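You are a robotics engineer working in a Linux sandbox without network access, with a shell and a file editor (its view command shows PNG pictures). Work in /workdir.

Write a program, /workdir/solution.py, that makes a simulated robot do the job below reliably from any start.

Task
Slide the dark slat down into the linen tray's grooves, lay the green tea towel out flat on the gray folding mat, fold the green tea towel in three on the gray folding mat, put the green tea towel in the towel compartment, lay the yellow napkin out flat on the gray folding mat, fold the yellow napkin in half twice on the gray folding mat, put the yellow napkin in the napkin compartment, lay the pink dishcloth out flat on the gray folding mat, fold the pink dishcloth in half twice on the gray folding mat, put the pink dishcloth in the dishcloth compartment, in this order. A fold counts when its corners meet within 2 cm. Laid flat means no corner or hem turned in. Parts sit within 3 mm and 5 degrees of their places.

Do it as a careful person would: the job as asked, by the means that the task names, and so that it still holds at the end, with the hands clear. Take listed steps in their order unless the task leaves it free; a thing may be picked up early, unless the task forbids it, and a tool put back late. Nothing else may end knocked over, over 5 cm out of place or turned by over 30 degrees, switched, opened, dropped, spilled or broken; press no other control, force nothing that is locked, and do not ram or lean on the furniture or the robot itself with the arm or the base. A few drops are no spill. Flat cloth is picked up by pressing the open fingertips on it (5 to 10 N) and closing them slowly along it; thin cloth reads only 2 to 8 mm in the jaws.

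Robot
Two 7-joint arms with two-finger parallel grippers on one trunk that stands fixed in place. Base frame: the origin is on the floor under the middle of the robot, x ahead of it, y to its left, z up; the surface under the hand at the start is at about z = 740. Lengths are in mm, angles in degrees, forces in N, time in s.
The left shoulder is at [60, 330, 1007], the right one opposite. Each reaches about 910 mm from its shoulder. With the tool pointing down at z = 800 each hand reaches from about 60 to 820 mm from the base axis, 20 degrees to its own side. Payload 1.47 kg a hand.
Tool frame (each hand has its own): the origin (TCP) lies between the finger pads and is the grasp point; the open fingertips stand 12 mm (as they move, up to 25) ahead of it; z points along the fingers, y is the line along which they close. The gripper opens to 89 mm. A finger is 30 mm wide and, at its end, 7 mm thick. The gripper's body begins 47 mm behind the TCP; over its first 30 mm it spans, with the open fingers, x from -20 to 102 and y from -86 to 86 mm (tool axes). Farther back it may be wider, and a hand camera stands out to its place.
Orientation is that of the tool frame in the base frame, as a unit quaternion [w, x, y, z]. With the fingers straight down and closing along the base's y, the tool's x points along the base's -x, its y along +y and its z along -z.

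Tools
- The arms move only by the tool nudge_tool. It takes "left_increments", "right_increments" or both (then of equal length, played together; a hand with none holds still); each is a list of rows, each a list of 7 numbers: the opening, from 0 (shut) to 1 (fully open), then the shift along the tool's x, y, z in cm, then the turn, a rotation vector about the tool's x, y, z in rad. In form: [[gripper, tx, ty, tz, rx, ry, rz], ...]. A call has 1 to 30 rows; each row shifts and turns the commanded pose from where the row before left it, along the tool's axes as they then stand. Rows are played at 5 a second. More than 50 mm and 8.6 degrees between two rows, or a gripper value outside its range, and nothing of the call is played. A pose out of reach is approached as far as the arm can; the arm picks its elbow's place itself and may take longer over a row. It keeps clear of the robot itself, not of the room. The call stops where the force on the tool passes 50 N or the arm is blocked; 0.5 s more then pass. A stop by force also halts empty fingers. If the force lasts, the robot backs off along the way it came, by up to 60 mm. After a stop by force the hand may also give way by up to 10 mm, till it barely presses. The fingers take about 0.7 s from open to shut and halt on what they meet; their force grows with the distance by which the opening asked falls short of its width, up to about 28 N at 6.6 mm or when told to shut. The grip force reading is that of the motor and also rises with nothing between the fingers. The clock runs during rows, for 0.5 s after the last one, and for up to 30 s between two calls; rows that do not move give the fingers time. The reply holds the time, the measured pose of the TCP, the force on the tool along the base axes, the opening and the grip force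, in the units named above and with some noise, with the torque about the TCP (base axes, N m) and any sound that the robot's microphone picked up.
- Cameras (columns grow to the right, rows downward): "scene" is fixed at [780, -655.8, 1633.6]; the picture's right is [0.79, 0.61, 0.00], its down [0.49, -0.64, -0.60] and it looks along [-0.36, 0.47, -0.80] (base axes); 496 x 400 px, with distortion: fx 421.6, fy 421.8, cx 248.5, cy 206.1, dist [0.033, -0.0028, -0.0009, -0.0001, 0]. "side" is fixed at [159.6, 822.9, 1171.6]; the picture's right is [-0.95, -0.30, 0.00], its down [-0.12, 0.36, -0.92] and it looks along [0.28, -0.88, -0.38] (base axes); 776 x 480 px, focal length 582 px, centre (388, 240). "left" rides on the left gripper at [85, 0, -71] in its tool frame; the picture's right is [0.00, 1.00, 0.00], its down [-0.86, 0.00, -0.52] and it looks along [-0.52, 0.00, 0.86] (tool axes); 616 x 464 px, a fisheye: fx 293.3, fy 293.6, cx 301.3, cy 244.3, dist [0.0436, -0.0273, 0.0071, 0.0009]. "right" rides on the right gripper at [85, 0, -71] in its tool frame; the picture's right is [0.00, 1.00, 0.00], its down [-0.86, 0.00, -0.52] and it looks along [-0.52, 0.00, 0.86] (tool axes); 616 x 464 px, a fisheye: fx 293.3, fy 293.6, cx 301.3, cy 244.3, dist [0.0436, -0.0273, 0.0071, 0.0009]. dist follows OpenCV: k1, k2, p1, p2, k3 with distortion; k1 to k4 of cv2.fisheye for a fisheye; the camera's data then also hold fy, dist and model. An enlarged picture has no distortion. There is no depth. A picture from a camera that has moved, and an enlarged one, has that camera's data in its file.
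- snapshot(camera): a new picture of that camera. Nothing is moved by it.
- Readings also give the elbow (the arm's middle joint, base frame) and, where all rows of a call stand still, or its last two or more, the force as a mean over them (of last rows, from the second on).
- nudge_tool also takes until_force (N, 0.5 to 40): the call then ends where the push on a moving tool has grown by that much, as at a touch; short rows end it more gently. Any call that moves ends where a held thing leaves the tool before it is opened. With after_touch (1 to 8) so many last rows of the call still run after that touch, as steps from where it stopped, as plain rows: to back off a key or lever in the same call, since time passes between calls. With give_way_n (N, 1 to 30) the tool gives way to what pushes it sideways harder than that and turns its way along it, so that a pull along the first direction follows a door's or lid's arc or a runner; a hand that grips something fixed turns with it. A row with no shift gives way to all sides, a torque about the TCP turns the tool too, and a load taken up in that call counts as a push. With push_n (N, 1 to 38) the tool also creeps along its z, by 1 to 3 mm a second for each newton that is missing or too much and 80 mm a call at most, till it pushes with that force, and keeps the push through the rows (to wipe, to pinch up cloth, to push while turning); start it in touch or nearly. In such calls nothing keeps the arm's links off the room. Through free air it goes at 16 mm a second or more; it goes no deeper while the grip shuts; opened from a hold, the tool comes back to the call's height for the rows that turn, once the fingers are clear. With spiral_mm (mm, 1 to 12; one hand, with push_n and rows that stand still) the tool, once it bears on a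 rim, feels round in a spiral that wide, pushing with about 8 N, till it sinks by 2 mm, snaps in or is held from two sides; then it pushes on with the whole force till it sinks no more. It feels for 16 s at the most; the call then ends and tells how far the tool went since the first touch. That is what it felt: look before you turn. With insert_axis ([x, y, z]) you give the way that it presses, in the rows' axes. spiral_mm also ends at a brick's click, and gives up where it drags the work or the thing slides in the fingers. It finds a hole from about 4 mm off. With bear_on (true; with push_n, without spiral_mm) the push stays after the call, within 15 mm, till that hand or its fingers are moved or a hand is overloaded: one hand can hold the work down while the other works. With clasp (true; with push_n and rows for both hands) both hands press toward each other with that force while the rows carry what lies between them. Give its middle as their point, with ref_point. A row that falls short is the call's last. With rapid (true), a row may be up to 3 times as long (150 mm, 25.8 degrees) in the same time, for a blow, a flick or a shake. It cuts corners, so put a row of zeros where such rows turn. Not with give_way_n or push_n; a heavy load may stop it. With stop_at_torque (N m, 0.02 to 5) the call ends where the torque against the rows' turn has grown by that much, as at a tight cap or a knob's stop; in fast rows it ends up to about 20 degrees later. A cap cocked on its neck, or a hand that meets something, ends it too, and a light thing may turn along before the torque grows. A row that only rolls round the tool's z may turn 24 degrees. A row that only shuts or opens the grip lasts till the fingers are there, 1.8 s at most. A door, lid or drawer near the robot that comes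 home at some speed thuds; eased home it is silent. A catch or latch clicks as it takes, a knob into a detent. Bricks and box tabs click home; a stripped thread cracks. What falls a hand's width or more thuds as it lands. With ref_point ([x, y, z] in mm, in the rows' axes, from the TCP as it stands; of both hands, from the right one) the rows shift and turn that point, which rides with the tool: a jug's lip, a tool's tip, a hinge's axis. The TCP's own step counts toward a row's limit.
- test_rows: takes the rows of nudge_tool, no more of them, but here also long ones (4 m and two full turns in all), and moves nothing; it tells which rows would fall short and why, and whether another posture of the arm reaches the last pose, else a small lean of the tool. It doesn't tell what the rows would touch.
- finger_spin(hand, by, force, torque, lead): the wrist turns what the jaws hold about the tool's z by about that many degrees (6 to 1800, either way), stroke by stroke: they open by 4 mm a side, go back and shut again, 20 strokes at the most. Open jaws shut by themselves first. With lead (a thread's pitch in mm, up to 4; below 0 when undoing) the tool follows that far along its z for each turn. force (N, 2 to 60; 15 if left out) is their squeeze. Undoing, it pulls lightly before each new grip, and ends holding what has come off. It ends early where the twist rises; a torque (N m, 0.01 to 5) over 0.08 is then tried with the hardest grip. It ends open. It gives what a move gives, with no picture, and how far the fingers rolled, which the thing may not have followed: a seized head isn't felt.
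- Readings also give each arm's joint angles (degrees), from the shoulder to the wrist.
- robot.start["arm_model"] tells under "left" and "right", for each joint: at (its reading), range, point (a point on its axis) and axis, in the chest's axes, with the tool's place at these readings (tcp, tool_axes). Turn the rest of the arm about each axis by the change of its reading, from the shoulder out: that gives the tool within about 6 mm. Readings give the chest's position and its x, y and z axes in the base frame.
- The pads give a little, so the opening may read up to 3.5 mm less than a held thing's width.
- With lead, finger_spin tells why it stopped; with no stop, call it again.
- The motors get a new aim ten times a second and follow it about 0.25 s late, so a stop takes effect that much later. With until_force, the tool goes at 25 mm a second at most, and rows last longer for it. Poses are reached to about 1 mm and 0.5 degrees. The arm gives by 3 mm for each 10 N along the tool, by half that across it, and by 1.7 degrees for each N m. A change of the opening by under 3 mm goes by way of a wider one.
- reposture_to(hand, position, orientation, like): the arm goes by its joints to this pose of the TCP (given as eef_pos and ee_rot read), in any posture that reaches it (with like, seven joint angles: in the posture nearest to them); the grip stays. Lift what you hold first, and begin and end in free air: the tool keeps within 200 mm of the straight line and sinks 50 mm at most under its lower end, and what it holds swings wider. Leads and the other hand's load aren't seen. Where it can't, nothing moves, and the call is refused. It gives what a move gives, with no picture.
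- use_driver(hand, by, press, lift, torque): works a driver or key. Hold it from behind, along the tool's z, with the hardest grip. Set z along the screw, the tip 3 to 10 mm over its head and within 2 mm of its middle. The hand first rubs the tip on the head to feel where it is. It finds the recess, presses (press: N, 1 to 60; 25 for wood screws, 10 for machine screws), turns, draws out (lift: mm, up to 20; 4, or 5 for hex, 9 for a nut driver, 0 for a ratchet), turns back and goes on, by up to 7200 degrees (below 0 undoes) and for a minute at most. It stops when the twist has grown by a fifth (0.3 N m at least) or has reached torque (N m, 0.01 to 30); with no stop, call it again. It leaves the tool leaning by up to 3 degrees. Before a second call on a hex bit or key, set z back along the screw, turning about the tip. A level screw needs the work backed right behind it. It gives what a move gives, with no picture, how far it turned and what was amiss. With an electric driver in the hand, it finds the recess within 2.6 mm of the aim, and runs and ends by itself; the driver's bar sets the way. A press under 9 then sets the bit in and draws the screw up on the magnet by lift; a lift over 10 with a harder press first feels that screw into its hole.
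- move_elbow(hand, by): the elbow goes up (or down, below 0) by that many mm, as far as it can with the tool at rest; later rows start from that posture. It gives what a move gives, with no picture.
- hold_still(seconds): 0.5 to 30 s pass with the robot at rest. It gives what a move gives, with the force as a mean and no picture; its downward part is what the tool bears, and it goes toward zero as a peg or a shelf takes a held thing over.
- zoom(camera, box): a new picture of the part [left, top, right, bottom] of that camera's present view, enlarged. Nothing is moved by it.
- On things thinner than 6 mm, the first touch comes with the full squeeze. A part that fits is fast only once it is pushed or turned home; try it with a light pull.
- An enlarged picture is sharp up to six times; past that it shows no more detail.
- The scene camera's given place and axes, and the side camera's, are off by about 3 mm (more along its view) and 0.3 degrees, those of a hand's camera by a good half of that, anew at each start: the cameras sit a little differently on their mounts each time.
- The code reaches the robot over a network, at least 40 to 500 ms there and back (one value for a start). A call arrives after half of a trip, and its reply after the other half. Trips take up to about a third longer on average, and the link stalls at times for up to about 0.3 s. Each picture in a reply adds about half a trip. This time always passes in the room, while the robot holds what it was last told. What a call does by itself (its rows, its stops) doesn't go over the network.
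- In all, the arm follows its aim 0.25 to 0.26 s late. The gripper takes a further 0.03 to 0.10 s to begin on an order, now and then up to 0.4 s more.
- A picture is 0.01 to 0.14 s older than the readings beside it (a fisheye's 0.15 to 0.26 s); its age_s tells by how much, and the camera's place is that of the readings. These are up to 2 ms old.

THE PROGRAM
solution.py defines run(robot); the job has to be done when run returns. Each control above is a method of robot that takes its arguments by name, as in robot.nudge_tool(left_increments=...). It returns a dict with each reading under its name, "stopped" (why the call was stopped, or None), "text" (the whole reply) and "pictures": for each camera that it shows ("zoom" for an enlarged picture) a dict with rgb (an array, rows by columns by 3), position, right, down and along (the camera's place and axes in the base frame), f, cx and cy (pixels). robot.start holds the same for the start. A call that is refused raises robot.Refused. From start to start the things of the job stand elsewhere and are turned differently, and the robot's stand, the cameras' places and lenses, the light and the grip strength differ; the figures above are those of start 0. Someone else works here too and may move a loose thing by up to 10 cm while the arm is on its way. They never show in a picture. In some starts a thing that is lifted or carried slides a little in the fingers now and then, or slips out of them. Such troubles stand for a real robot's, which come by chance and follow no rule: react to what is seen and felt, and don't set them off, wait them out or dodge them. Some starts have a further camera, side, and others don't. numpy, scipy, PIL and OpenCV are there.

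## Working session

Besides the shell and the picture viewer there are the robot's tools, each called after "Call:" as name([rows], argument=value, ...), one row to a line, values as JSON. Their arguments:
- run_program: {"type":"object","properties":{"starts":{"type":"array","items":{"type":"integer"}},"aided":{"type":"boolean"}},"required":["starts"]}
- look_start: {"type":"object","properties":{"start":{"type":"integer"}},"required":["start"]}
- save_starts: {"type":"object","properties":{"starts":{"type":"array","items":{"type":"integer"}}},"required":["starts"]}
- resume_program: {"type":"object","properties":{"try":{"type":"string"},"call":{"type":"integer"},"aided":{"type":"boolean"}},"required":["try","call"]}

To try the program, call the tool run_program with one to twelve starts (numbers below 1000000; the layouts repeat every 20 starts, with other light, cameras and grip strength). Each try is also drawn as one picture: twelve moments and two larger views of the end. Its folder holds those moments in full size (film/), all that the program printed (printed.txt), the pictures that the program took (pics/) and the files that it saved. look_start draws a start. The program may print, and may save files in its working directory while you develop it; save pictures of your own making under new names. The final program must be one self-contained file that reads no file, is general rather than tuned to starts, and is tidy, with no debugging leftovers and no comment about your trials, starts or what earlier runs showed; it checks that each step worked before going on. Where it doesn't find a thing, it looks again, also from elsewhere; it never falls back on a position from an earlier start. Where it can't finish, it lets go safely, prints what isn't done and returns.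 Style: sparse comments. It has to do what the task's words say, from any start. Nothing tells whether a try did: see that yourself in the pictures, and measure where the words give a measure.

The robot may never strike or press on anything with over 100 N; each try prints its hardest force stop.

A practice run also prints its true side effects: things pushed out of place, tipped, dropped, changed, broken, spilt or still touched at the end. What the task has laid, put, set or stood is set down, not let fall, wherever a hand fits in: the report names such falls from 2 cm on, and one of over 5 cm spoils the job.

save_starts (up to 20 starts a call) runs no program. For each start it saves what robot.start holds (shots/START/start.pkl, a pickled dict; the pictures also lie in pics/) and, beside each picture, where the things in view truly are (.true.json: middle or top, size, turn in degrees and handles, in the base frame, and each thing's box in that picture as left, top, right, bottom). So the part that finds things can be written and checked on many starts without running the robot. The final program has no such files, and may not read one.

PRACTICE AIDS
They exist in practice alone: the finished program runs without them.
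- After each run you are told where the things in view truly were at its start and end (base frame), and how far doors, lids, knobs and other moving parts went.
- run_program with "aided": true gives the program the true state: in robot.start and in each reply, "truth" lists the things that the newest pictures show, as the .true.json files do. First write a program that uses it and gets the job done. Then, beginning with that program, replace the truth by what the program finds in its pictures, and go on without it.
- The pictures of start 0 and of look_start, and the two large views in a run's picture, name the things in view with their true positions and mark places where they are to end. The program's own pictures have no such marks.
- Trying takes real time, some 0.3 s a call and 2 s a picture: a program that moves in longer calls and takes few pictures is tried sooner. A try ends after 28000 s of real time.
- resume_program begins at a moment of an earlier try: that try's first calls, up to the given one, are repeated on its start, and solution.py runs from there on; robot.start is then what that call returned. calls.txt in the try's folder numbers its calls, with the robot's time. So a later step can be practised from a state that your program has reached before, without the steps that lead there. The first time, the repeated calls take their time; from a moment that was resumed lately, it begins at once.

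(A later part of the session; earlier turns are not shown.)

View /tmp/o.png

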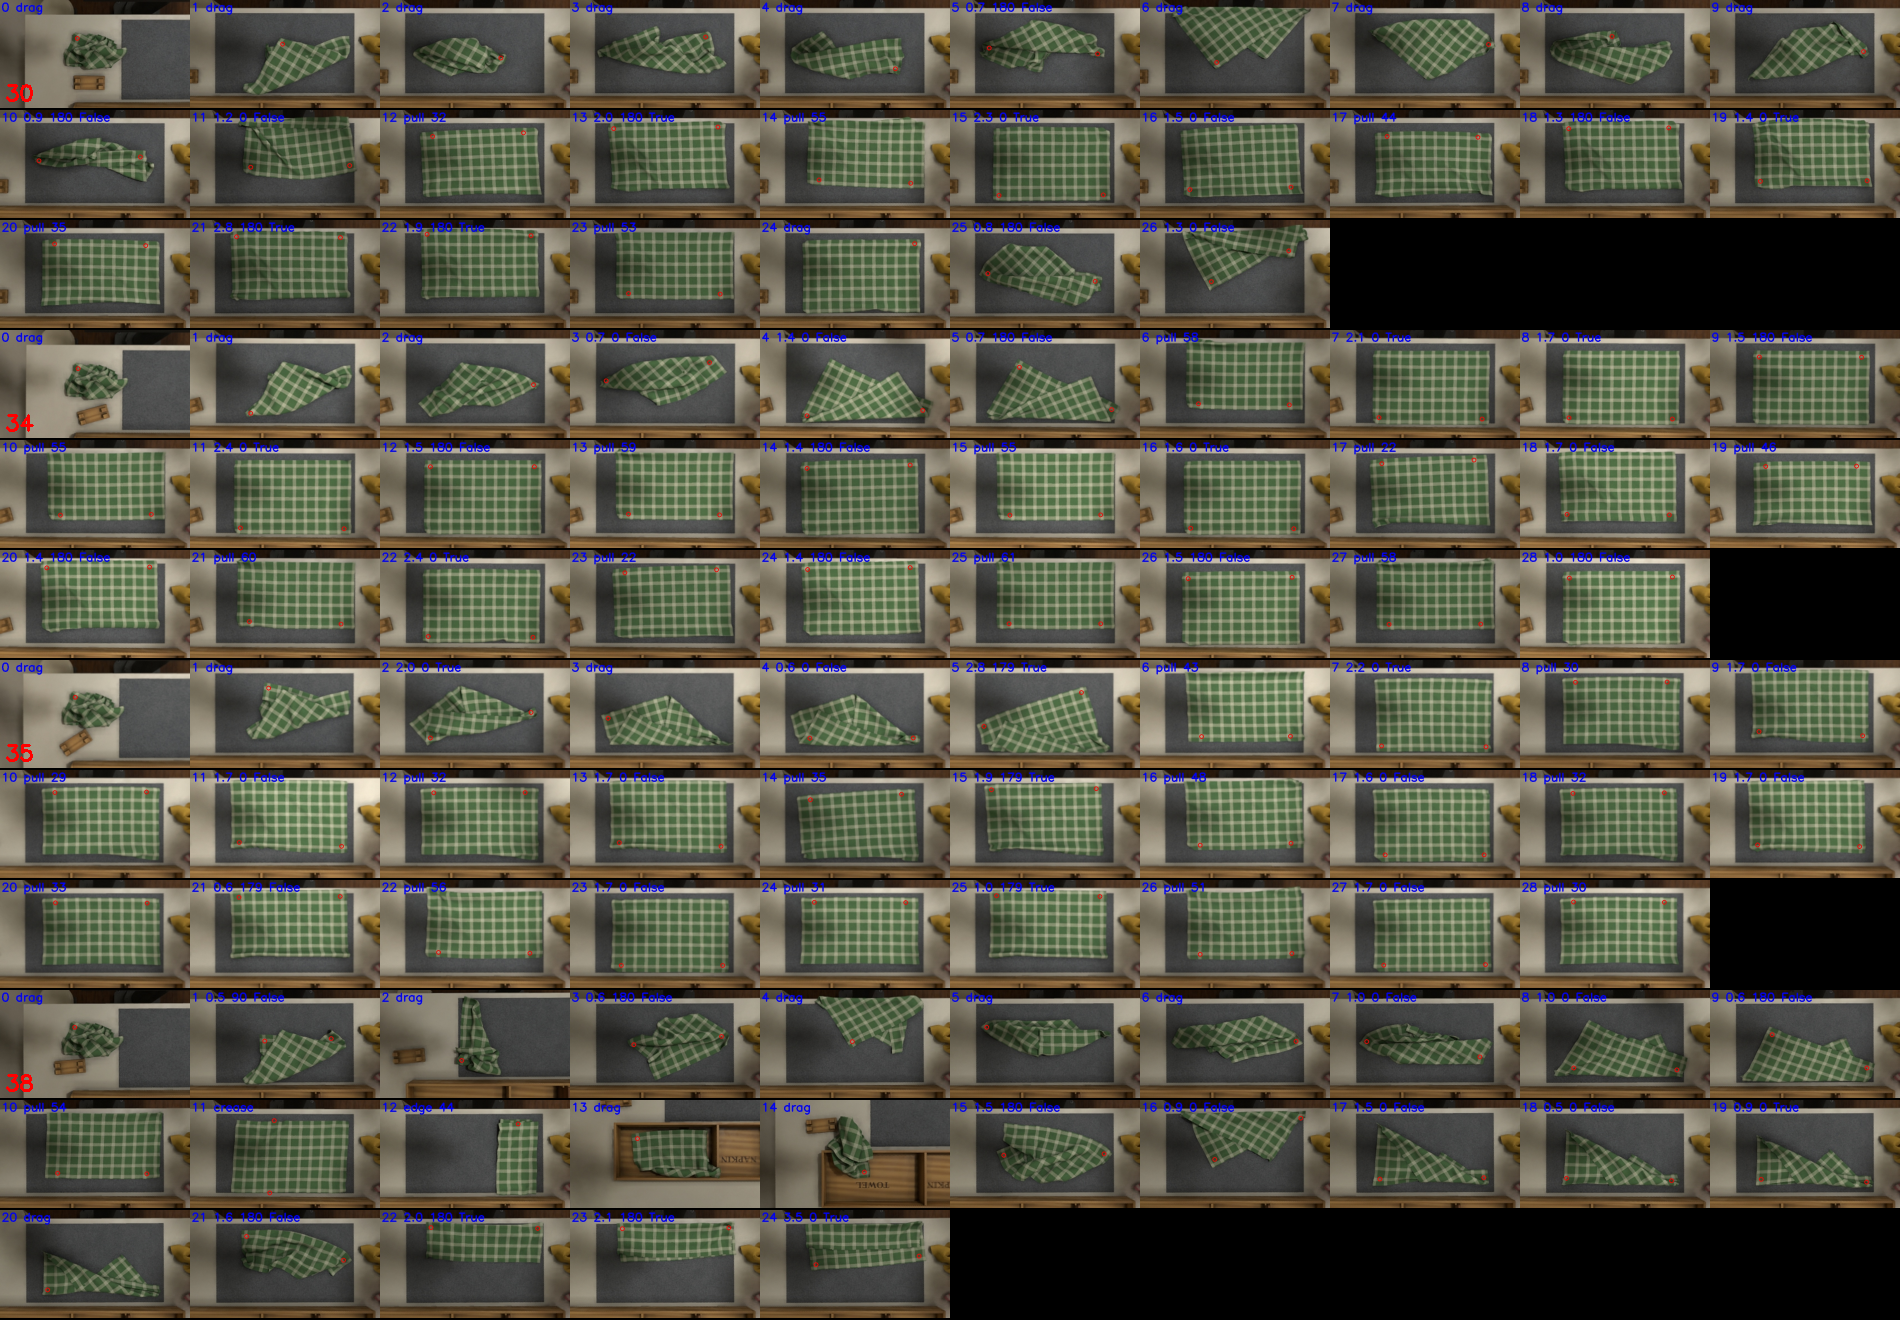

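```bash
cd /workdir; wc -l dev/p*.py; cat dev/p1_rig.py dev/p2_see.py
```

```text
  261 dev/p1_rig.py
  283 dev/p2_see.py
  120 dev/p3_hold.py
  132 dev/p4_bench.py
  344 dev/p5_slat.py
   78 dev/p6_fingers.py
  397 dev/p7_cloth.py
   27 dev/p8_run.py
 1642 total
import itertools
import math
from typing import NamedTuple

import cv2
import numpy as np
from scipy import ndimage, optimize
from scipy.spatial.transform import Rotation

HANDS = ("left", "right")
SIDE = {"left": 1, "right": -1}
OTHER = {"left": "right", "right": "left"}
SHOULDER = {"left": np.array([60.0, 330.0, 1007.0]), "right": np.array([60.0, -330.0, 1007.0])}
FULL_OPEN = 89.0
TIP = 24.3  # shut fingertips ahead of the TCP
TABLE_Z = 740.0
MAT_Z = 743.0
TRAY_FLOOR = 746.0
RIM_Z = 782.0
MAT_SIZE = (290.0, 500.0, 3.0)
TRAY_SIZE = (192.0, 714.0, 42.0)
SLAT_SIZE = (174.0, 8.0, 50.0)
WALL = 8.0
CLOTHS = {"green": (416.0, 270.0), "yellow": (260.0, 260.0), "pink": (256.0, 256.0)}


def unit(v):
    v = np.asarray(v, float)
    return v / (np.linalg.norm(v) + 1e-12)


def heading(degrees):
    return np.array([math.cos(math.radians(degrees)), math.sin(math.radians(degrees))])


def bearing(v):
    return math.degrees(math.atan2(v[1], v[0]))


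def perp(v):
    return np.array([-v[1], v[0]])


def dist(a, b):
    return float(np.linalg.norm(np.subtract(a, b)))


def wrap(degrees, period=360.0):
    return (degrees + period / 2) % period - period / 2


def tip_lead(width):
    """How much farther the fingertips stand out at this opening than when shut."""
    return math.sqrt(55.0 ** 2 - (width / 2 - 9.0) ** 2) - 54.26


class Pose(NamedTuple):
    """Place of the shut fingertips, turn about the vertical, lean of the fingers, opening."""
    x: float
    y: float
    z: float
    yaw: float
    lx: float = 0.0
    ly: float = 0.0
    w: float = 0.0

    @property
    def xy(self):
        return np.array([self.x, self.y])

    @property
    def lean(self):
        return np.array([self.lx, self.ly])

    def but(self, xy=None, lean=None, up=0.0, **fields):
        if xy is not None:
            fields.update(x=xy[0], y=xy[1])
        if lean is not None:
            fields.update(lx=lean[0], ly=lean[1])
        fields["z"] = fields.get("z", self.z) + up
        return self._replace(**fields)

    def frame(self):
        c, s = heading(self.yaw)
        axes = cv2.Rodrigues(np.radians([self.ly, -self.lx, 0.0]))[0] @ [[-c, -s, 0], [-s, c, 0], [0, 0, -1]]
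        return np.array(self[:3]) - TIP * axes[:, 2], axes


def pose_of(tcp, axes, width, near_yaw):
    z = axes[:, 2]
    lean = unit(z[:2]) * math.degrees(math.acos(np.clip(-z[2], -1, 1)))
    upright = Rotation.from_rotvec([-lean[1], lean[0], 0.0], degrees=True).as_matrix() @ axes
    yaw = near_yaw + wrap(bearing(-upright[:, 0]) - near_yaw)
    return Pose(*(tcp + TIP * z), yaw, *lean, width)


def stretch_of(hand, pose):
    """Distance from the shoulder to the wrist at this pose."""
    tcp, axes = pose.frame()
    z = axes[:, 2]
    flange = tcp - 247.0 * z - SHOULDER[hand]
    along = flange @ z
    return math.hypot(along, np.linalg.norm(flange - along * z) - 76.0)


def reaching(hand, pose, axis=None):
    """The pose, leaning (only along axis, if given) so that the arm is neither overstretched nor doubled up."""
    away = unit(pose.xy - SHOULDER[hand][:2])
    if axis is not None:
        away = axis * np.sign(axis @ away)
    for _ in range(24):
        stretch = stretch_of(hand, pose)
        if stretch > 632:
            pose = pose.but(lean=pose.lean + 2 * away)
        elif stretch < 205 and pose.lean @ away > -15:
            pose = pose.but(lean=pose.lean - 2 * away)
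        else:
            break
    return pose


def wrist_turn(hand, xy, yaw):
    """Roughly how far the last joint is from its middle, with the fingers pointing down."""
    return yaw - SIDE[hand] * 180.0 - bearing(np.subtract(xy, SHOULDER[hand][:2]))


class Setback(Exception):
    """A step went wrong in a way that a new look and a new try may mend."""


class Rig:
    """Moves the hands through waypoints and keeps their commanded poses."""

    def __init__(self, robot):
        self.robot = robot
        self.last = robot.start
        self.aim = {}
        for h in HANDS:
            yaw = SIDE[h] * self.last[h + "_joint angles"][6] - wrist_turn(h, self.last[h + "_eef_pos"][:2], 0.0)
            self.aim[h] = Pose(0, 0, 0, yaw, w=self.width(h))
            self.aim[h] = self.measured(h)

    def width(self, hand):
        return self.last[hand + "_width"]

    def force(self, hand):
        return np.array(self.last.get(hand + "_mean force", self.last[hand + "_force"]), float)

    def measured(self, hand):
        w, x, y, z = self.last[hand + "_ee_rot"]
        return pose_of(np.array(self.last[hand + "_eef_pos"], float),
                       Rotation.from_quat([x, y, z, w]).as_matrix(), self.aim[hand].w, self.aim[hand].yaw)

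    def plan(self, paths, step, turn, least):
        """Cuts the waypoints into poses, one a row, in step for both hands."""
        chain = {h: [self.aim[h]] for h in paths}
        for i in range(max(map(len, paths.values()))):
            ends = {h: (np.array(chain[h][-1], float), np.array(p[min(i, len(p) - 1)], float))
                    for h, p in paths.items()}
            pace = step[i] if isinstance(step, (list, tuple)) else step
            count = least
            for a, b in ends.values():
                swing = abs(b[3] - a[3]) + dist(a[4:6], b[4:6])
                shift = dist(a[:3], b[:3]) + TIP * math.radians(dist(a[4:6], b[4:6]))
                count = max(count, math.ceil(shift / pace), math.ceil(swing / turn))
            for h, (a, b) in ends.items():
                chain[h] += [Pose(*(a + (b - a) * k / count)) for k in range(1, count + 1)]
        return chain

    @staticmethod
    def rows(chain):
        frames = [p.frame() for p in chain]
        return [[float(np.clip(p.w / FULL_OPEN, 0, 1)), *(r0.T @ (p1 - p0) / 10).tolist(),
                 *Rotation.from_matrix(r0.T @ r1).as_rotvec().tolist()]
                for p, (p0, r0), (p1, r1) in zip(chain[1:], frames, frames[1:])]

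    def move(self, paths, step=45.0, turn=8.0, least=1, rest=0, **options):
        """Plays waypoints (a pose or a list for each hand); gives the reason if it ended early."""
        paths = {h: [reaching(h, q) for q in ([p] if isinstance(p, Pose) else p)] for h, p in paths.items()}
        chain = {h: c + c[-1:] * rest for h, c in self.plan(paths, step, turn, least).items()}
        for first in range(0, len(next(iter(chain.values()))) - 1, 30):
            part = {h: c[first:first + 31] for h, c in chain.items()}
            self.last = self.robot.nudge_tool(**{h + "_increments": self.rows(c) for h, c in part.items()}, **options)
            why = self.last["stopped"]
            self.aim.update({h: c[-1] for h, c in part.items()})
            if not why and self.astray(part):
                self.trace(part, "astray")  # DEV
                self.last = self.robot.hold_still(seconds=0.6)
                if self.astray(part):
                    self.trace(part, "astray")  # DEV
                    self.aim.update({h: self.measured(h) for h in part if np.linalg.norm(self.force(h)) < 6})
                    return "a hand could not get to its place"
            self.trace(part, why)  # DEV
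            if why:
                for h, c in part.items():
                    self.aim[h] = self.on_path(h, c) if "row's line" in why else self.measured(h)
                return why
        return None

    def on_path(self, hand, chain):
        steps = np.linspace(np.array(chain[:-1], float), np.array(chain[1:], float), 30).reshape(-1, 7)
        return Pose(*steps[np.argmin(np.linalg.norm(steps[:, :3] - self.measured(hand)[:3], axis=1))])

    def astray(self, hands):
        return any(dist(self.measured(h)[:3], self.aim[h][:3]) > 14
                   or abs(self.measured(h).yaw - self.aim[h].yaw) > 6 for h in hands)

    def tidy_arm(self, hand):
        """Brings an elbow that has swung far round back to the top."""
        if abs(self.last[hand + "_joint angles"][2]) < 95:
            return
        p = self.aim[hand]
        tcp, axes = p.frame()
        x, y, z, w = Rotation.from_matrix(axes).as_quat()
        like = [-SIDE[hand] * bearing(p.xy - SHOULDER[hand][:2]), -20, 0, 130, 0, 70,
                SIDE[hand] * wrist_turn(hand, p.xy, p.yaw)]
        try:
            self.last = self.robot.reposture_to(hand=hand, position=tcp.tolist(), orientation=[w, x, y, z], like=like)
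        except self.robot.Refused as e:
            log("REFUSED", e)  # DEV
            return
        self.trace({hand: [p]}, "reposture")  # DEV
        if self.astray([hand]):
            self.aim[hand] = self.measured(hand)

    def go(self, paths, **how):
        why = self.move(paths, **how)
        if why:
            raise Setback(why)

    def reach(self, hand, pose, step):
        """An exact move through free air: what the arm falls short is made up."""
        for _ in range(3):
            self.go({hand: pose}, step=step, rest=1)
            self.aim[hand] = pose.but(**dict(zip("xyz", self.measured(hand))))
            if dist(self.aim[hand][:3], pose[:3]) < 0.9:
                break

    def travel(self, paths, rest=0):
        """A quick move of empty hands through free air."""
        self.go(paths, step=70.0, turn=20.0, rest=rest, rapid=True)
        for h in paths if rest else ():
            aim, seen = np.array(self.aim[h]), np.array(self.measured(h))
            if dist(aim[:3], seen[:3]) > 2.5 or dist(aim[3:6], seen[3:6]) > 0.7:
                self.aim[h] = Pose(*(aim + 0.8 * (seen - aim)))

    def snapshot(self, camera):
        return self.robot.snapshot(camera=camera)["pictures"][camera]

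    def trace(self, part, why):  # DEV
        r = self.last  # DEV
        out = []  # DEV
        for h, c in part.items():  # DEV
            m = self.measured(h)  # DEV
            out.append("%s %s err %s F %s w %.1f q %s" % (h[0], np.round(c[-1]).astype(int).tolist(), np.round(np.subtract(m[:4], c[-1][:4]), 1).tolist(), self.force(h).round(1).tolist(), self.width(h), np.round(r[h + "_joint angles"]).astype(int).tolist()))  # DEV
        log("  %.1f n%d" % (r["time_s"], len(c) - 1), " | ".join(out), (why or "") and "STOP " + why + " // " + " / ".join(l for l in r["text"].split("\n") if not l.startswith(("left_", "right_", "chest", "time"))))  # DEV


def log(*a):  # DEV
    LOG.write(" ".join(str(x) for x in a) + "\n"); LOG.flush()  # DEV
LOG = open("log.txt", "w")  # DEV


def project(picture, points):
    """Pixels of a hand camera's fisheye picture at which these points show."""
    d = np.asarray(points, float) - picture["position"]
    x, y, z = d @ picture["right"], d @ picture["down"], d @ picture["along"]
    r = np.hypot(x, y) + 1e-9
    t = np.arctan2(r, z)
    scale = t * (1 + sum(k * np.minimum(t, 1.3) ** (2 * i + 2) for i, k in enumerate(picture["dist"]))) / r
    return np.stack([picture["f"] * x * scale + picture["cx"], picture["fy"] * y * scale + picture["cy"]], -1)


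def clear_part(picture, width):
    """The pixels of a hand camera that neither the gripper nor the lens's rim hides."""
    rows, cols = picture["rgb"].shape[:2]
    v, u = np.mgrid[:rows, :cols]
    u, v = np.abs(u - picture["cx"]), v - picture["cy"]
    gap = 1.25 * width
    finger = (v > 22 + 0.2 * width) & (u > gap - 12 - 0.3 * np.clip(v - 40, 0, 60)) & (u < gap + 45 + 0.9 * (v - 22))
    return (~finger & (v < 150) & (np.hypot(u, v) < 318)).astype(np.uint8)


class Plan:
    """A picture laid out on a level plane, rows along x and columns along y."""

    def __init__(self, view, centre, size, z, res=1.0):
        picture, clear, white = view
        self.origin, self.res, self.z = np.subtract(centre[:2], np.divide(size, 2)), res, z
        self.eye = np.array(picture["position"], float)
        rows, cols = (math.ceil(side / res / 4) for side in size)
        coarse = np.moveaxis(np.mgrid[:rows, :cols], 0, -1) * 4 + 1.5
        points = np.dstack([self.place(coarse), np.full((rows, cols), z)])
        uv = cv2.resize(project(picture, points).astype(np.float32), (cols * 4, rows * 4))
        self.rgb = cv2.remap(picture["rgb"], uv, None, cv2.INTER_CUBIC).astype(np.float32) / white
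        self.seen = cv2.remap(clear, uv, None, cv2.INTER_NEAREST) > 0
        level = np.log(cv2.GaussianBlur(self.rgb, (0, 0), 0.8) + 4)
        self.red, self.blue = level[..., 0] - level[..., 1], level[..., 2] - level[..., 1]
        self.light = np.exp(level[..., 1]) - 4

    def place(self, cells):
        return self.origin + np.asarray(cells, float) * self.res

    def cell(self, points):
        return (np.asarray(points, float) - self.origin) / self.res

    def sample(self, layer, points):
        cells = np.moveaxis(self.cell(points), -1, 0)
        return ndimage.map_coordinates(np.asarray(layer, np.float32), cells, order=1)

    def grid(self):
        return self.place(np.moveaxis(np.mgrid[:self.seen.shape[0], :self.seen.shape[1]], 0, -1))

    def colour(self, name):
        """Pixels surely of that colour, and pixels that may be."""
        r, b = self.red, self.blue
        if name == "green":
            sure, maybe = (r < -0.15) & (b < -0.15), r + 0.45 * b < -0.085
            maybe &= r < 0.035
        elif name == "yellow":
            sure, maybe = (b < -0.75) & (r < -0.36 * b), (b < -0.38) & (r < -0.42 * b)
        else:
            sure, maybe = (r > 0.25) & (b > -0.15), (r + 0.5 * b > 0.09) & (b > -0.2)
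        return sure & self.seen & (self.light > 12), maybe & self.seen

    def likeness(self, name):
        """From -1 to 1, how much each cell looks like that thing; 0 where it may be hidden."""
        r, b = self.red, self.blue
        dark_wood = np.minimum(r + 0.55 * b - 0.105, -0.08 - b) / 0.04
        cloth = np.any([self.colour(c)[0] for c in CLOTHS], axis=0)
        if name == "slat":
            level, hidden = dark_wood, (self.light < 22) & (np.hypot(r, b) < 0.2)
        elif name == "tray":
            level, hidden = np.minimum(r - 0.17, -0.33 - b) / 0.08, cloth | (dark_wood > 0.6)
        else:
            level, hidden = np.minimum(b + 0.055, 0.1 - np.abs(r)) / 0.04, cloth
        return np.clip(level, -1, 1) * (self.seen & ~hidden)

    def patches(self, name, least):
        """The places of the cells of each patch of at least that area that looks like the thing."""
        mask = cv2.GaussianBlur(self.likeness(name).astype(np.float32), (0, 0), 1.2 / self.res) > 0.15
        labels, count = ndimage.label(mask)
        sizes = np.bincount(labels.ravel())[1:] * self.res ** 2
        return [self.place(np.argwhere(labels == i + 1)) for i in np.argsort(-sizes) if sizes[i] >= least]

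    def shadow(self, points):
        """Where points in space show on the plane."""
        d = np.asarray(points, float) - self.eye
        return self.eye[:2] + d[..., :2] * (self.z - self.eye[2]) / np.minimum(d[..., 2:], -5.0)

    def cloth_mask(self, name):
        sure, maybe = self.colour(name)
        disc = lambda mm: cv2.getStructuringElement(cv2.MORPH_ELLIPSE, (int(mm / self.res) | 1,) * 2)
        sure = cv2.morphologyEx(sure.astype(np.uint8), cv2.MORPH_OPEN, disc(3))
        mask = ((maybe & (cv2.dilate(sure, disc(33)) > 0)) | (sure > 0)).astype(np.uint8)
        mask = cv2.morphologyEx(cv2.morphologyEx(mask, cv2.MORPH_CLOSE, disc(5)), cv2.MORPH_OPEN, disc(3))
        labels, count = ndimage.label(mask)
        if not count:
            return mask > 0
        weight = ndimage.sum(sure, labels, range(1, count + 1))
        return ndimage.binary_fill_holes(labels == 1 + np.argmax(weight)) & (weight.max() * self.res ** 2 > 300)


class Tip(NamedTuple):
    """A point of a cloth's outline, with the directions and straight lengths of its two edges."""
    at: np.ndarray
    angle: float
    inward: np.ndarray
    edges: tuple
    runs: tuple
    index: int

    @property
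    def squareness(self):
        """From 0 to 1, how much it looks like a free corner of the cloth."""
        return math.exp(-((self.angle - 90) / 22) ** 2) * min(1, min(self.runs) / 50)


class Shape:
    """A cloth's outline as seen from above, a point every millimetre."""

    def __init__(self, plan, mask):
        self.plan, self.mask = plan, mask
        self.area = mask.sum() * plan.res ** 2
        self.centre = plan.place(ndimage.center_of_mass(mask))
        self.whole = bool(plan.seen[ndimage.binary_dilation(mask, iterations=3)].all()
                          and not (mask[[0, -1]].any() or mask[:, [0, -1]].any()))
        line = max(cv2.findContours(mask.astype(np.uint8), cv2.RETR_EXTERNAL, cv2.CHAIN_APPROX_NONE)[0], key=len)
        line = ndimage.gaussian_filter1d(plan.place(line[:, 0, ::-1]), 1.5, axis=0, mode="wrap")
        if cv2.contourArea(line.astype(np.float32), True) < 0:
            line = line[::-1]
        line = np.vstack([line, line[:1]])
        along = np.r_[0, np.cumsum(np.linalg.norm(np.diff(line, axis=0), axis=1))]
        self.line = np.stack([np.interp(np.arange(int(along[-1])), along, line[:, i]) for i in (0, 1)], 1)
        self.tips, self.quad = self.find_tips(), Quad(self.line)
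        other = ((plan.red > 0.16) | (plan.red < -0.1)) & plan.seen & ~ndimage.binary_dilation(mask, iterations=4)
        self.room = ndimage.distance_transform_edt(~ndimage.binary_opening(other, iterations=2)) * plan.res

    def edge(self, way):
        """The middle of the side that faces that way, its outward direction and the length behind it."""
        c = self.quad.facing(way)
        out, middle = -perp(unit(c[1] - c[0])), (c[0] + c[1]) / 2
        near = self.line[np.abs((self.line - middle) @ perp(out)) < 16]
        return middle + out * ((near - middle) @ out).max(), out, (dist(c[0], c[3]) + dist(c[1], c[2])) / 2

    def span(self, first, last):
        way = 1 if last >= first else -1
        return self.line[np.arange(first, last + way, way) % len(self.line)]

    def run(self, index, way):
        """How far the outline goes on nearly straight."""
        for length in range(20, len(self.line) // 2, 5):
            part = self.span(index + 3 * way, index + length * way)
            if np.abs((part - part[0]) @ perp(unit(part[-1] - part[0]))).max() > 2.5 + 0.035 * length:
                break
        return length - 5

    def find_tips(self):
        ahead, back = np.roll(self.line, -16, 0) - self.line, np.roll(self.line, 16, 0) - self.line
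        cross = ahead[:, 0] * back[:, 1] - ahead[:, 1] * back[:, 0]
        angle = np.degrees(np.arctan2(cross, (ahead * back).sum(1))) % 360
        tips = []
        for i in np.flatnonzero((angle == ndimage.minimum_filter1d(angle, 31, mode="wrap")) & (angle < 150)):
            runs = self.run(i, 1), self.run(i, -1)
            lines = []
            for way, length in zip((1, -1), runs):
                part = self.span(i + 4 * way, i + min(length, 45) * way)
                axis = np.linalg.svd(part - part.mean(0))[2][0]
                lines.append((part.mean(0), axis * np.sign(axis @ (part[-1] - part[0]))))
            (p, a), (q, b) = lines
            at = p + a * ((q - p) @ perp(b)) / (a @ perp(b) + 1e-9)
            at = self.line[i] + unit(at - self.line[i]) * min(dist(at, self.line[i]), 4.0)
            opening = (bearing(b) - bearing(a)) % 360
            tips.append(Tip(at, opening, heading(bearing(a) + opening / 2), (a, b), runs, int(i)))
        return tips


def white_of(picture):
    """The camera's colour cast, from the mat: the bluest of the large gray areas in view."""
    rgb = cv2.blur(picture["rgb"], (5, 5))[:280:3, 100:-100:3].reshape(-1, 3).astype(float) + 4
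    tint = np.log(rgb[:, [0, 2]] / rgb[:, [1]])
    tint = tint[(np.linalg.norm(tint, axis=1) < 0.28) & (rgb[:, 1] > 40) & (rgb[:, 1] < 135)]
    if len(tint) < 200:
        return np.ones(3, np.float32)
    centre = np.median(tint[np.argsort(tint[:, 0] - 2 * tint[:, 1])[:max(200, len(tint) // 4)]], axis=0)
    for _ in range(3):
        centre = np.median(tint[np.linalg.norm(tint - centre, axis=1) < 0.04], axis=0)
    return np.exp([centre[0], 0.0, centre[1]]).astype(np.float32)


class Quad:
    """The four straight sides that fit an outline best, corners counter-clockwise."""

    def __init__(self, line):
        self.corners = cv2.boxPoints(cv2.minAreaRect(line.astype(np.float32))).astype(float)
        if cv2.contourArea(self.corners.astype(np.float32), True) < 0:
            self.corners = self.corners[::-1]
        for band in (30, 14, 8):
            sides = []
            for a, b in zip(self.corners, np.roll(self.corners, -1, 0)):
                along, across = (line - a) @ unit(b - a) / dist(a, b), (line - a) @ perp(unit(b - a))
                part = line[(along > 0.08) & (along < 0.92) & (np.abs(across) < band)]
                part = part if len(part) > 20 else np.array([a, b])
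                sides.append((part.mean(0), np.linalg.svd(part - part.mean(0), full_matrices=False)[2][0]))
            self.corners = np.array([p + a * ((q - p) @ perp(b)) / (a @ perp(b) + 1e-9)
                                     for (p, a), (q, b) in zip(np.roll(np.array(sides), 1, 0), sides)])
        self.centre = self.corners.mean(0)
        self.sides = np.roll(self.corners, -1, 0) - self.corners
        self.lengths = np.linalg.norm(self.sides, axis=1)
        rim = np.concatenate([c + np.linspace(0, 1, 40)[:, None] * s for c, s in zip(self.corners, self.sides)])
        self.misfit = float(np.linalg.norm(rim[:, None] - line[None, ::2], axis=2).min(1).max())

    def facing(self, way):
        """Corners (front right, front left, back left, back right) seen along that bearing."""
        first = int(np.argmax(self.sides @ heading(way + 90) / self.lengths))
        return np.roll(self.corners, -first, 0)


CORNERS = np.array(list(itertools.product((-0.5, 0.5), repeat=3)))
EDGES = np.array([(i, i | bit) for i in range(8) for bit in (1, 2, 4) if not i & bit])


class Box(NamedTuple):
    """A block in space; the columns of `axes` are its own x, y and z."""
    centre: np.ndarray
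    axes: np.ndarray
    size: tuple

    @classmethod
    def level(cls, xy, foot, yaw, size):
        return cls(np.array([*xy, foot + size[2] / 2]), Rotation.from_euler("z", yaw, degrees=True).as_matrix(), size)

    @property
    def xy(self):
        return self.centre[:2]

    @property
    def yaw(self):
        return bearing(self.axes[:, 0])

    def at(self, x=0.0, y=0.0, z=0.0):
        return self.centre + self.axes @ [x, y, z]

    def local(self, xy):
        return (np.asarray(xy, float) - self.xy) @ self.axes[:2, :2]

    def covers(self, xy, margin=0.0):
        return (np.abs(self.local(xy)) < np.array(self.size[:2]) / 2 + margin).all(-1)

    def corners(self):
        return self.centre + (CORNERS * self.size) @ self.axes.T

    def moved(self, step):
        """Shifted (mm) and turned (degrees) along and about its own axes."""
        turn = cv2.Rodrigues(np.radians(np.asarray(step[3:], float)))[0]
        return Box(self.at(*step[:3]), self.axes @ turn, self.size)

    def summed(self, plan, sums):
        """The sum of a layer over the block's silhouette, from the layer's running sums along its rows."""
        a, b = plan.cell(plan.shadow(self.corners()))[EDGES.T]
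        first, last = min(a[:, 0].min(), b[:, 0].min()), max(a[:, 0].max(), b[:, 0].max())
        rows = first + (last - first) * np.linspace(0.004, 0.996, 125)
        t = (rows[:, None] - a[:, 0]) / (b[:, 0] - a[:, 0] + 1e-9)
        cols, on = a[:, 1] + t * (b[:, 1] - a[:, 1]) + 0.5, (t >= 0) & (t <= 1)
        ends = np.r_[np.where(on, cols, 1e6).min(1), np.where(on, cols, -1e6).max(1)]
        value = ndimage.map_coordinates(sums, [np.r_[rows, rows] + 1, ends], order=1, mode="nearest")
        return (value[125:] - value[:125]).mean() * (last - first) * plan.res ** 2

    def fitted(self, plans, name, spread, rounds=2):
        """The nearby pose whose silhouettes match best, and how well, from 0 to 1; `spread` frees the six moves."""
        running = lambda layer: np.cumsum(np.pad(layer, 1), axis=1, dtype=np.float32)
        layers = [p.likeness(name) for p in plans]
        sums, free, box = [running(layer) for layer in layers], np.diag(spread)[np.flatnonzero(spread)], self
        score = lambda b, tables=sums: sum(b.summed(p, t) for p, t in zip(plans, tables))
        for k in range(rounds):
            simplex = np.vstack([np.zeros(len(free)), np.eye(len(free))]) * (-0.4) ** k
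            best = optimize.minimize(lambda x: -score(box.moved(x @ free)), simplex[0], method="Nelder-Mead",
                                     bounds=[(-6, 6)] * len(free),
                                     options=dict(initial_simplex=simplex, xatol=0.01, fatol=0.5, maxfev=400))
            box = box.moved(best.x @ free)
        wider = box._replace(size=tuple(s + 10 for s in box.size))
        alike, seen = [running(layer > 0) for layer in layers], [running(layer != 0) for layer in layers]
        inside = score(box, alike)
        return box, inside / max(score(wider, alike) + score(box, seen) - inside, 0.3 * box.size[0] * box.size[1])
```

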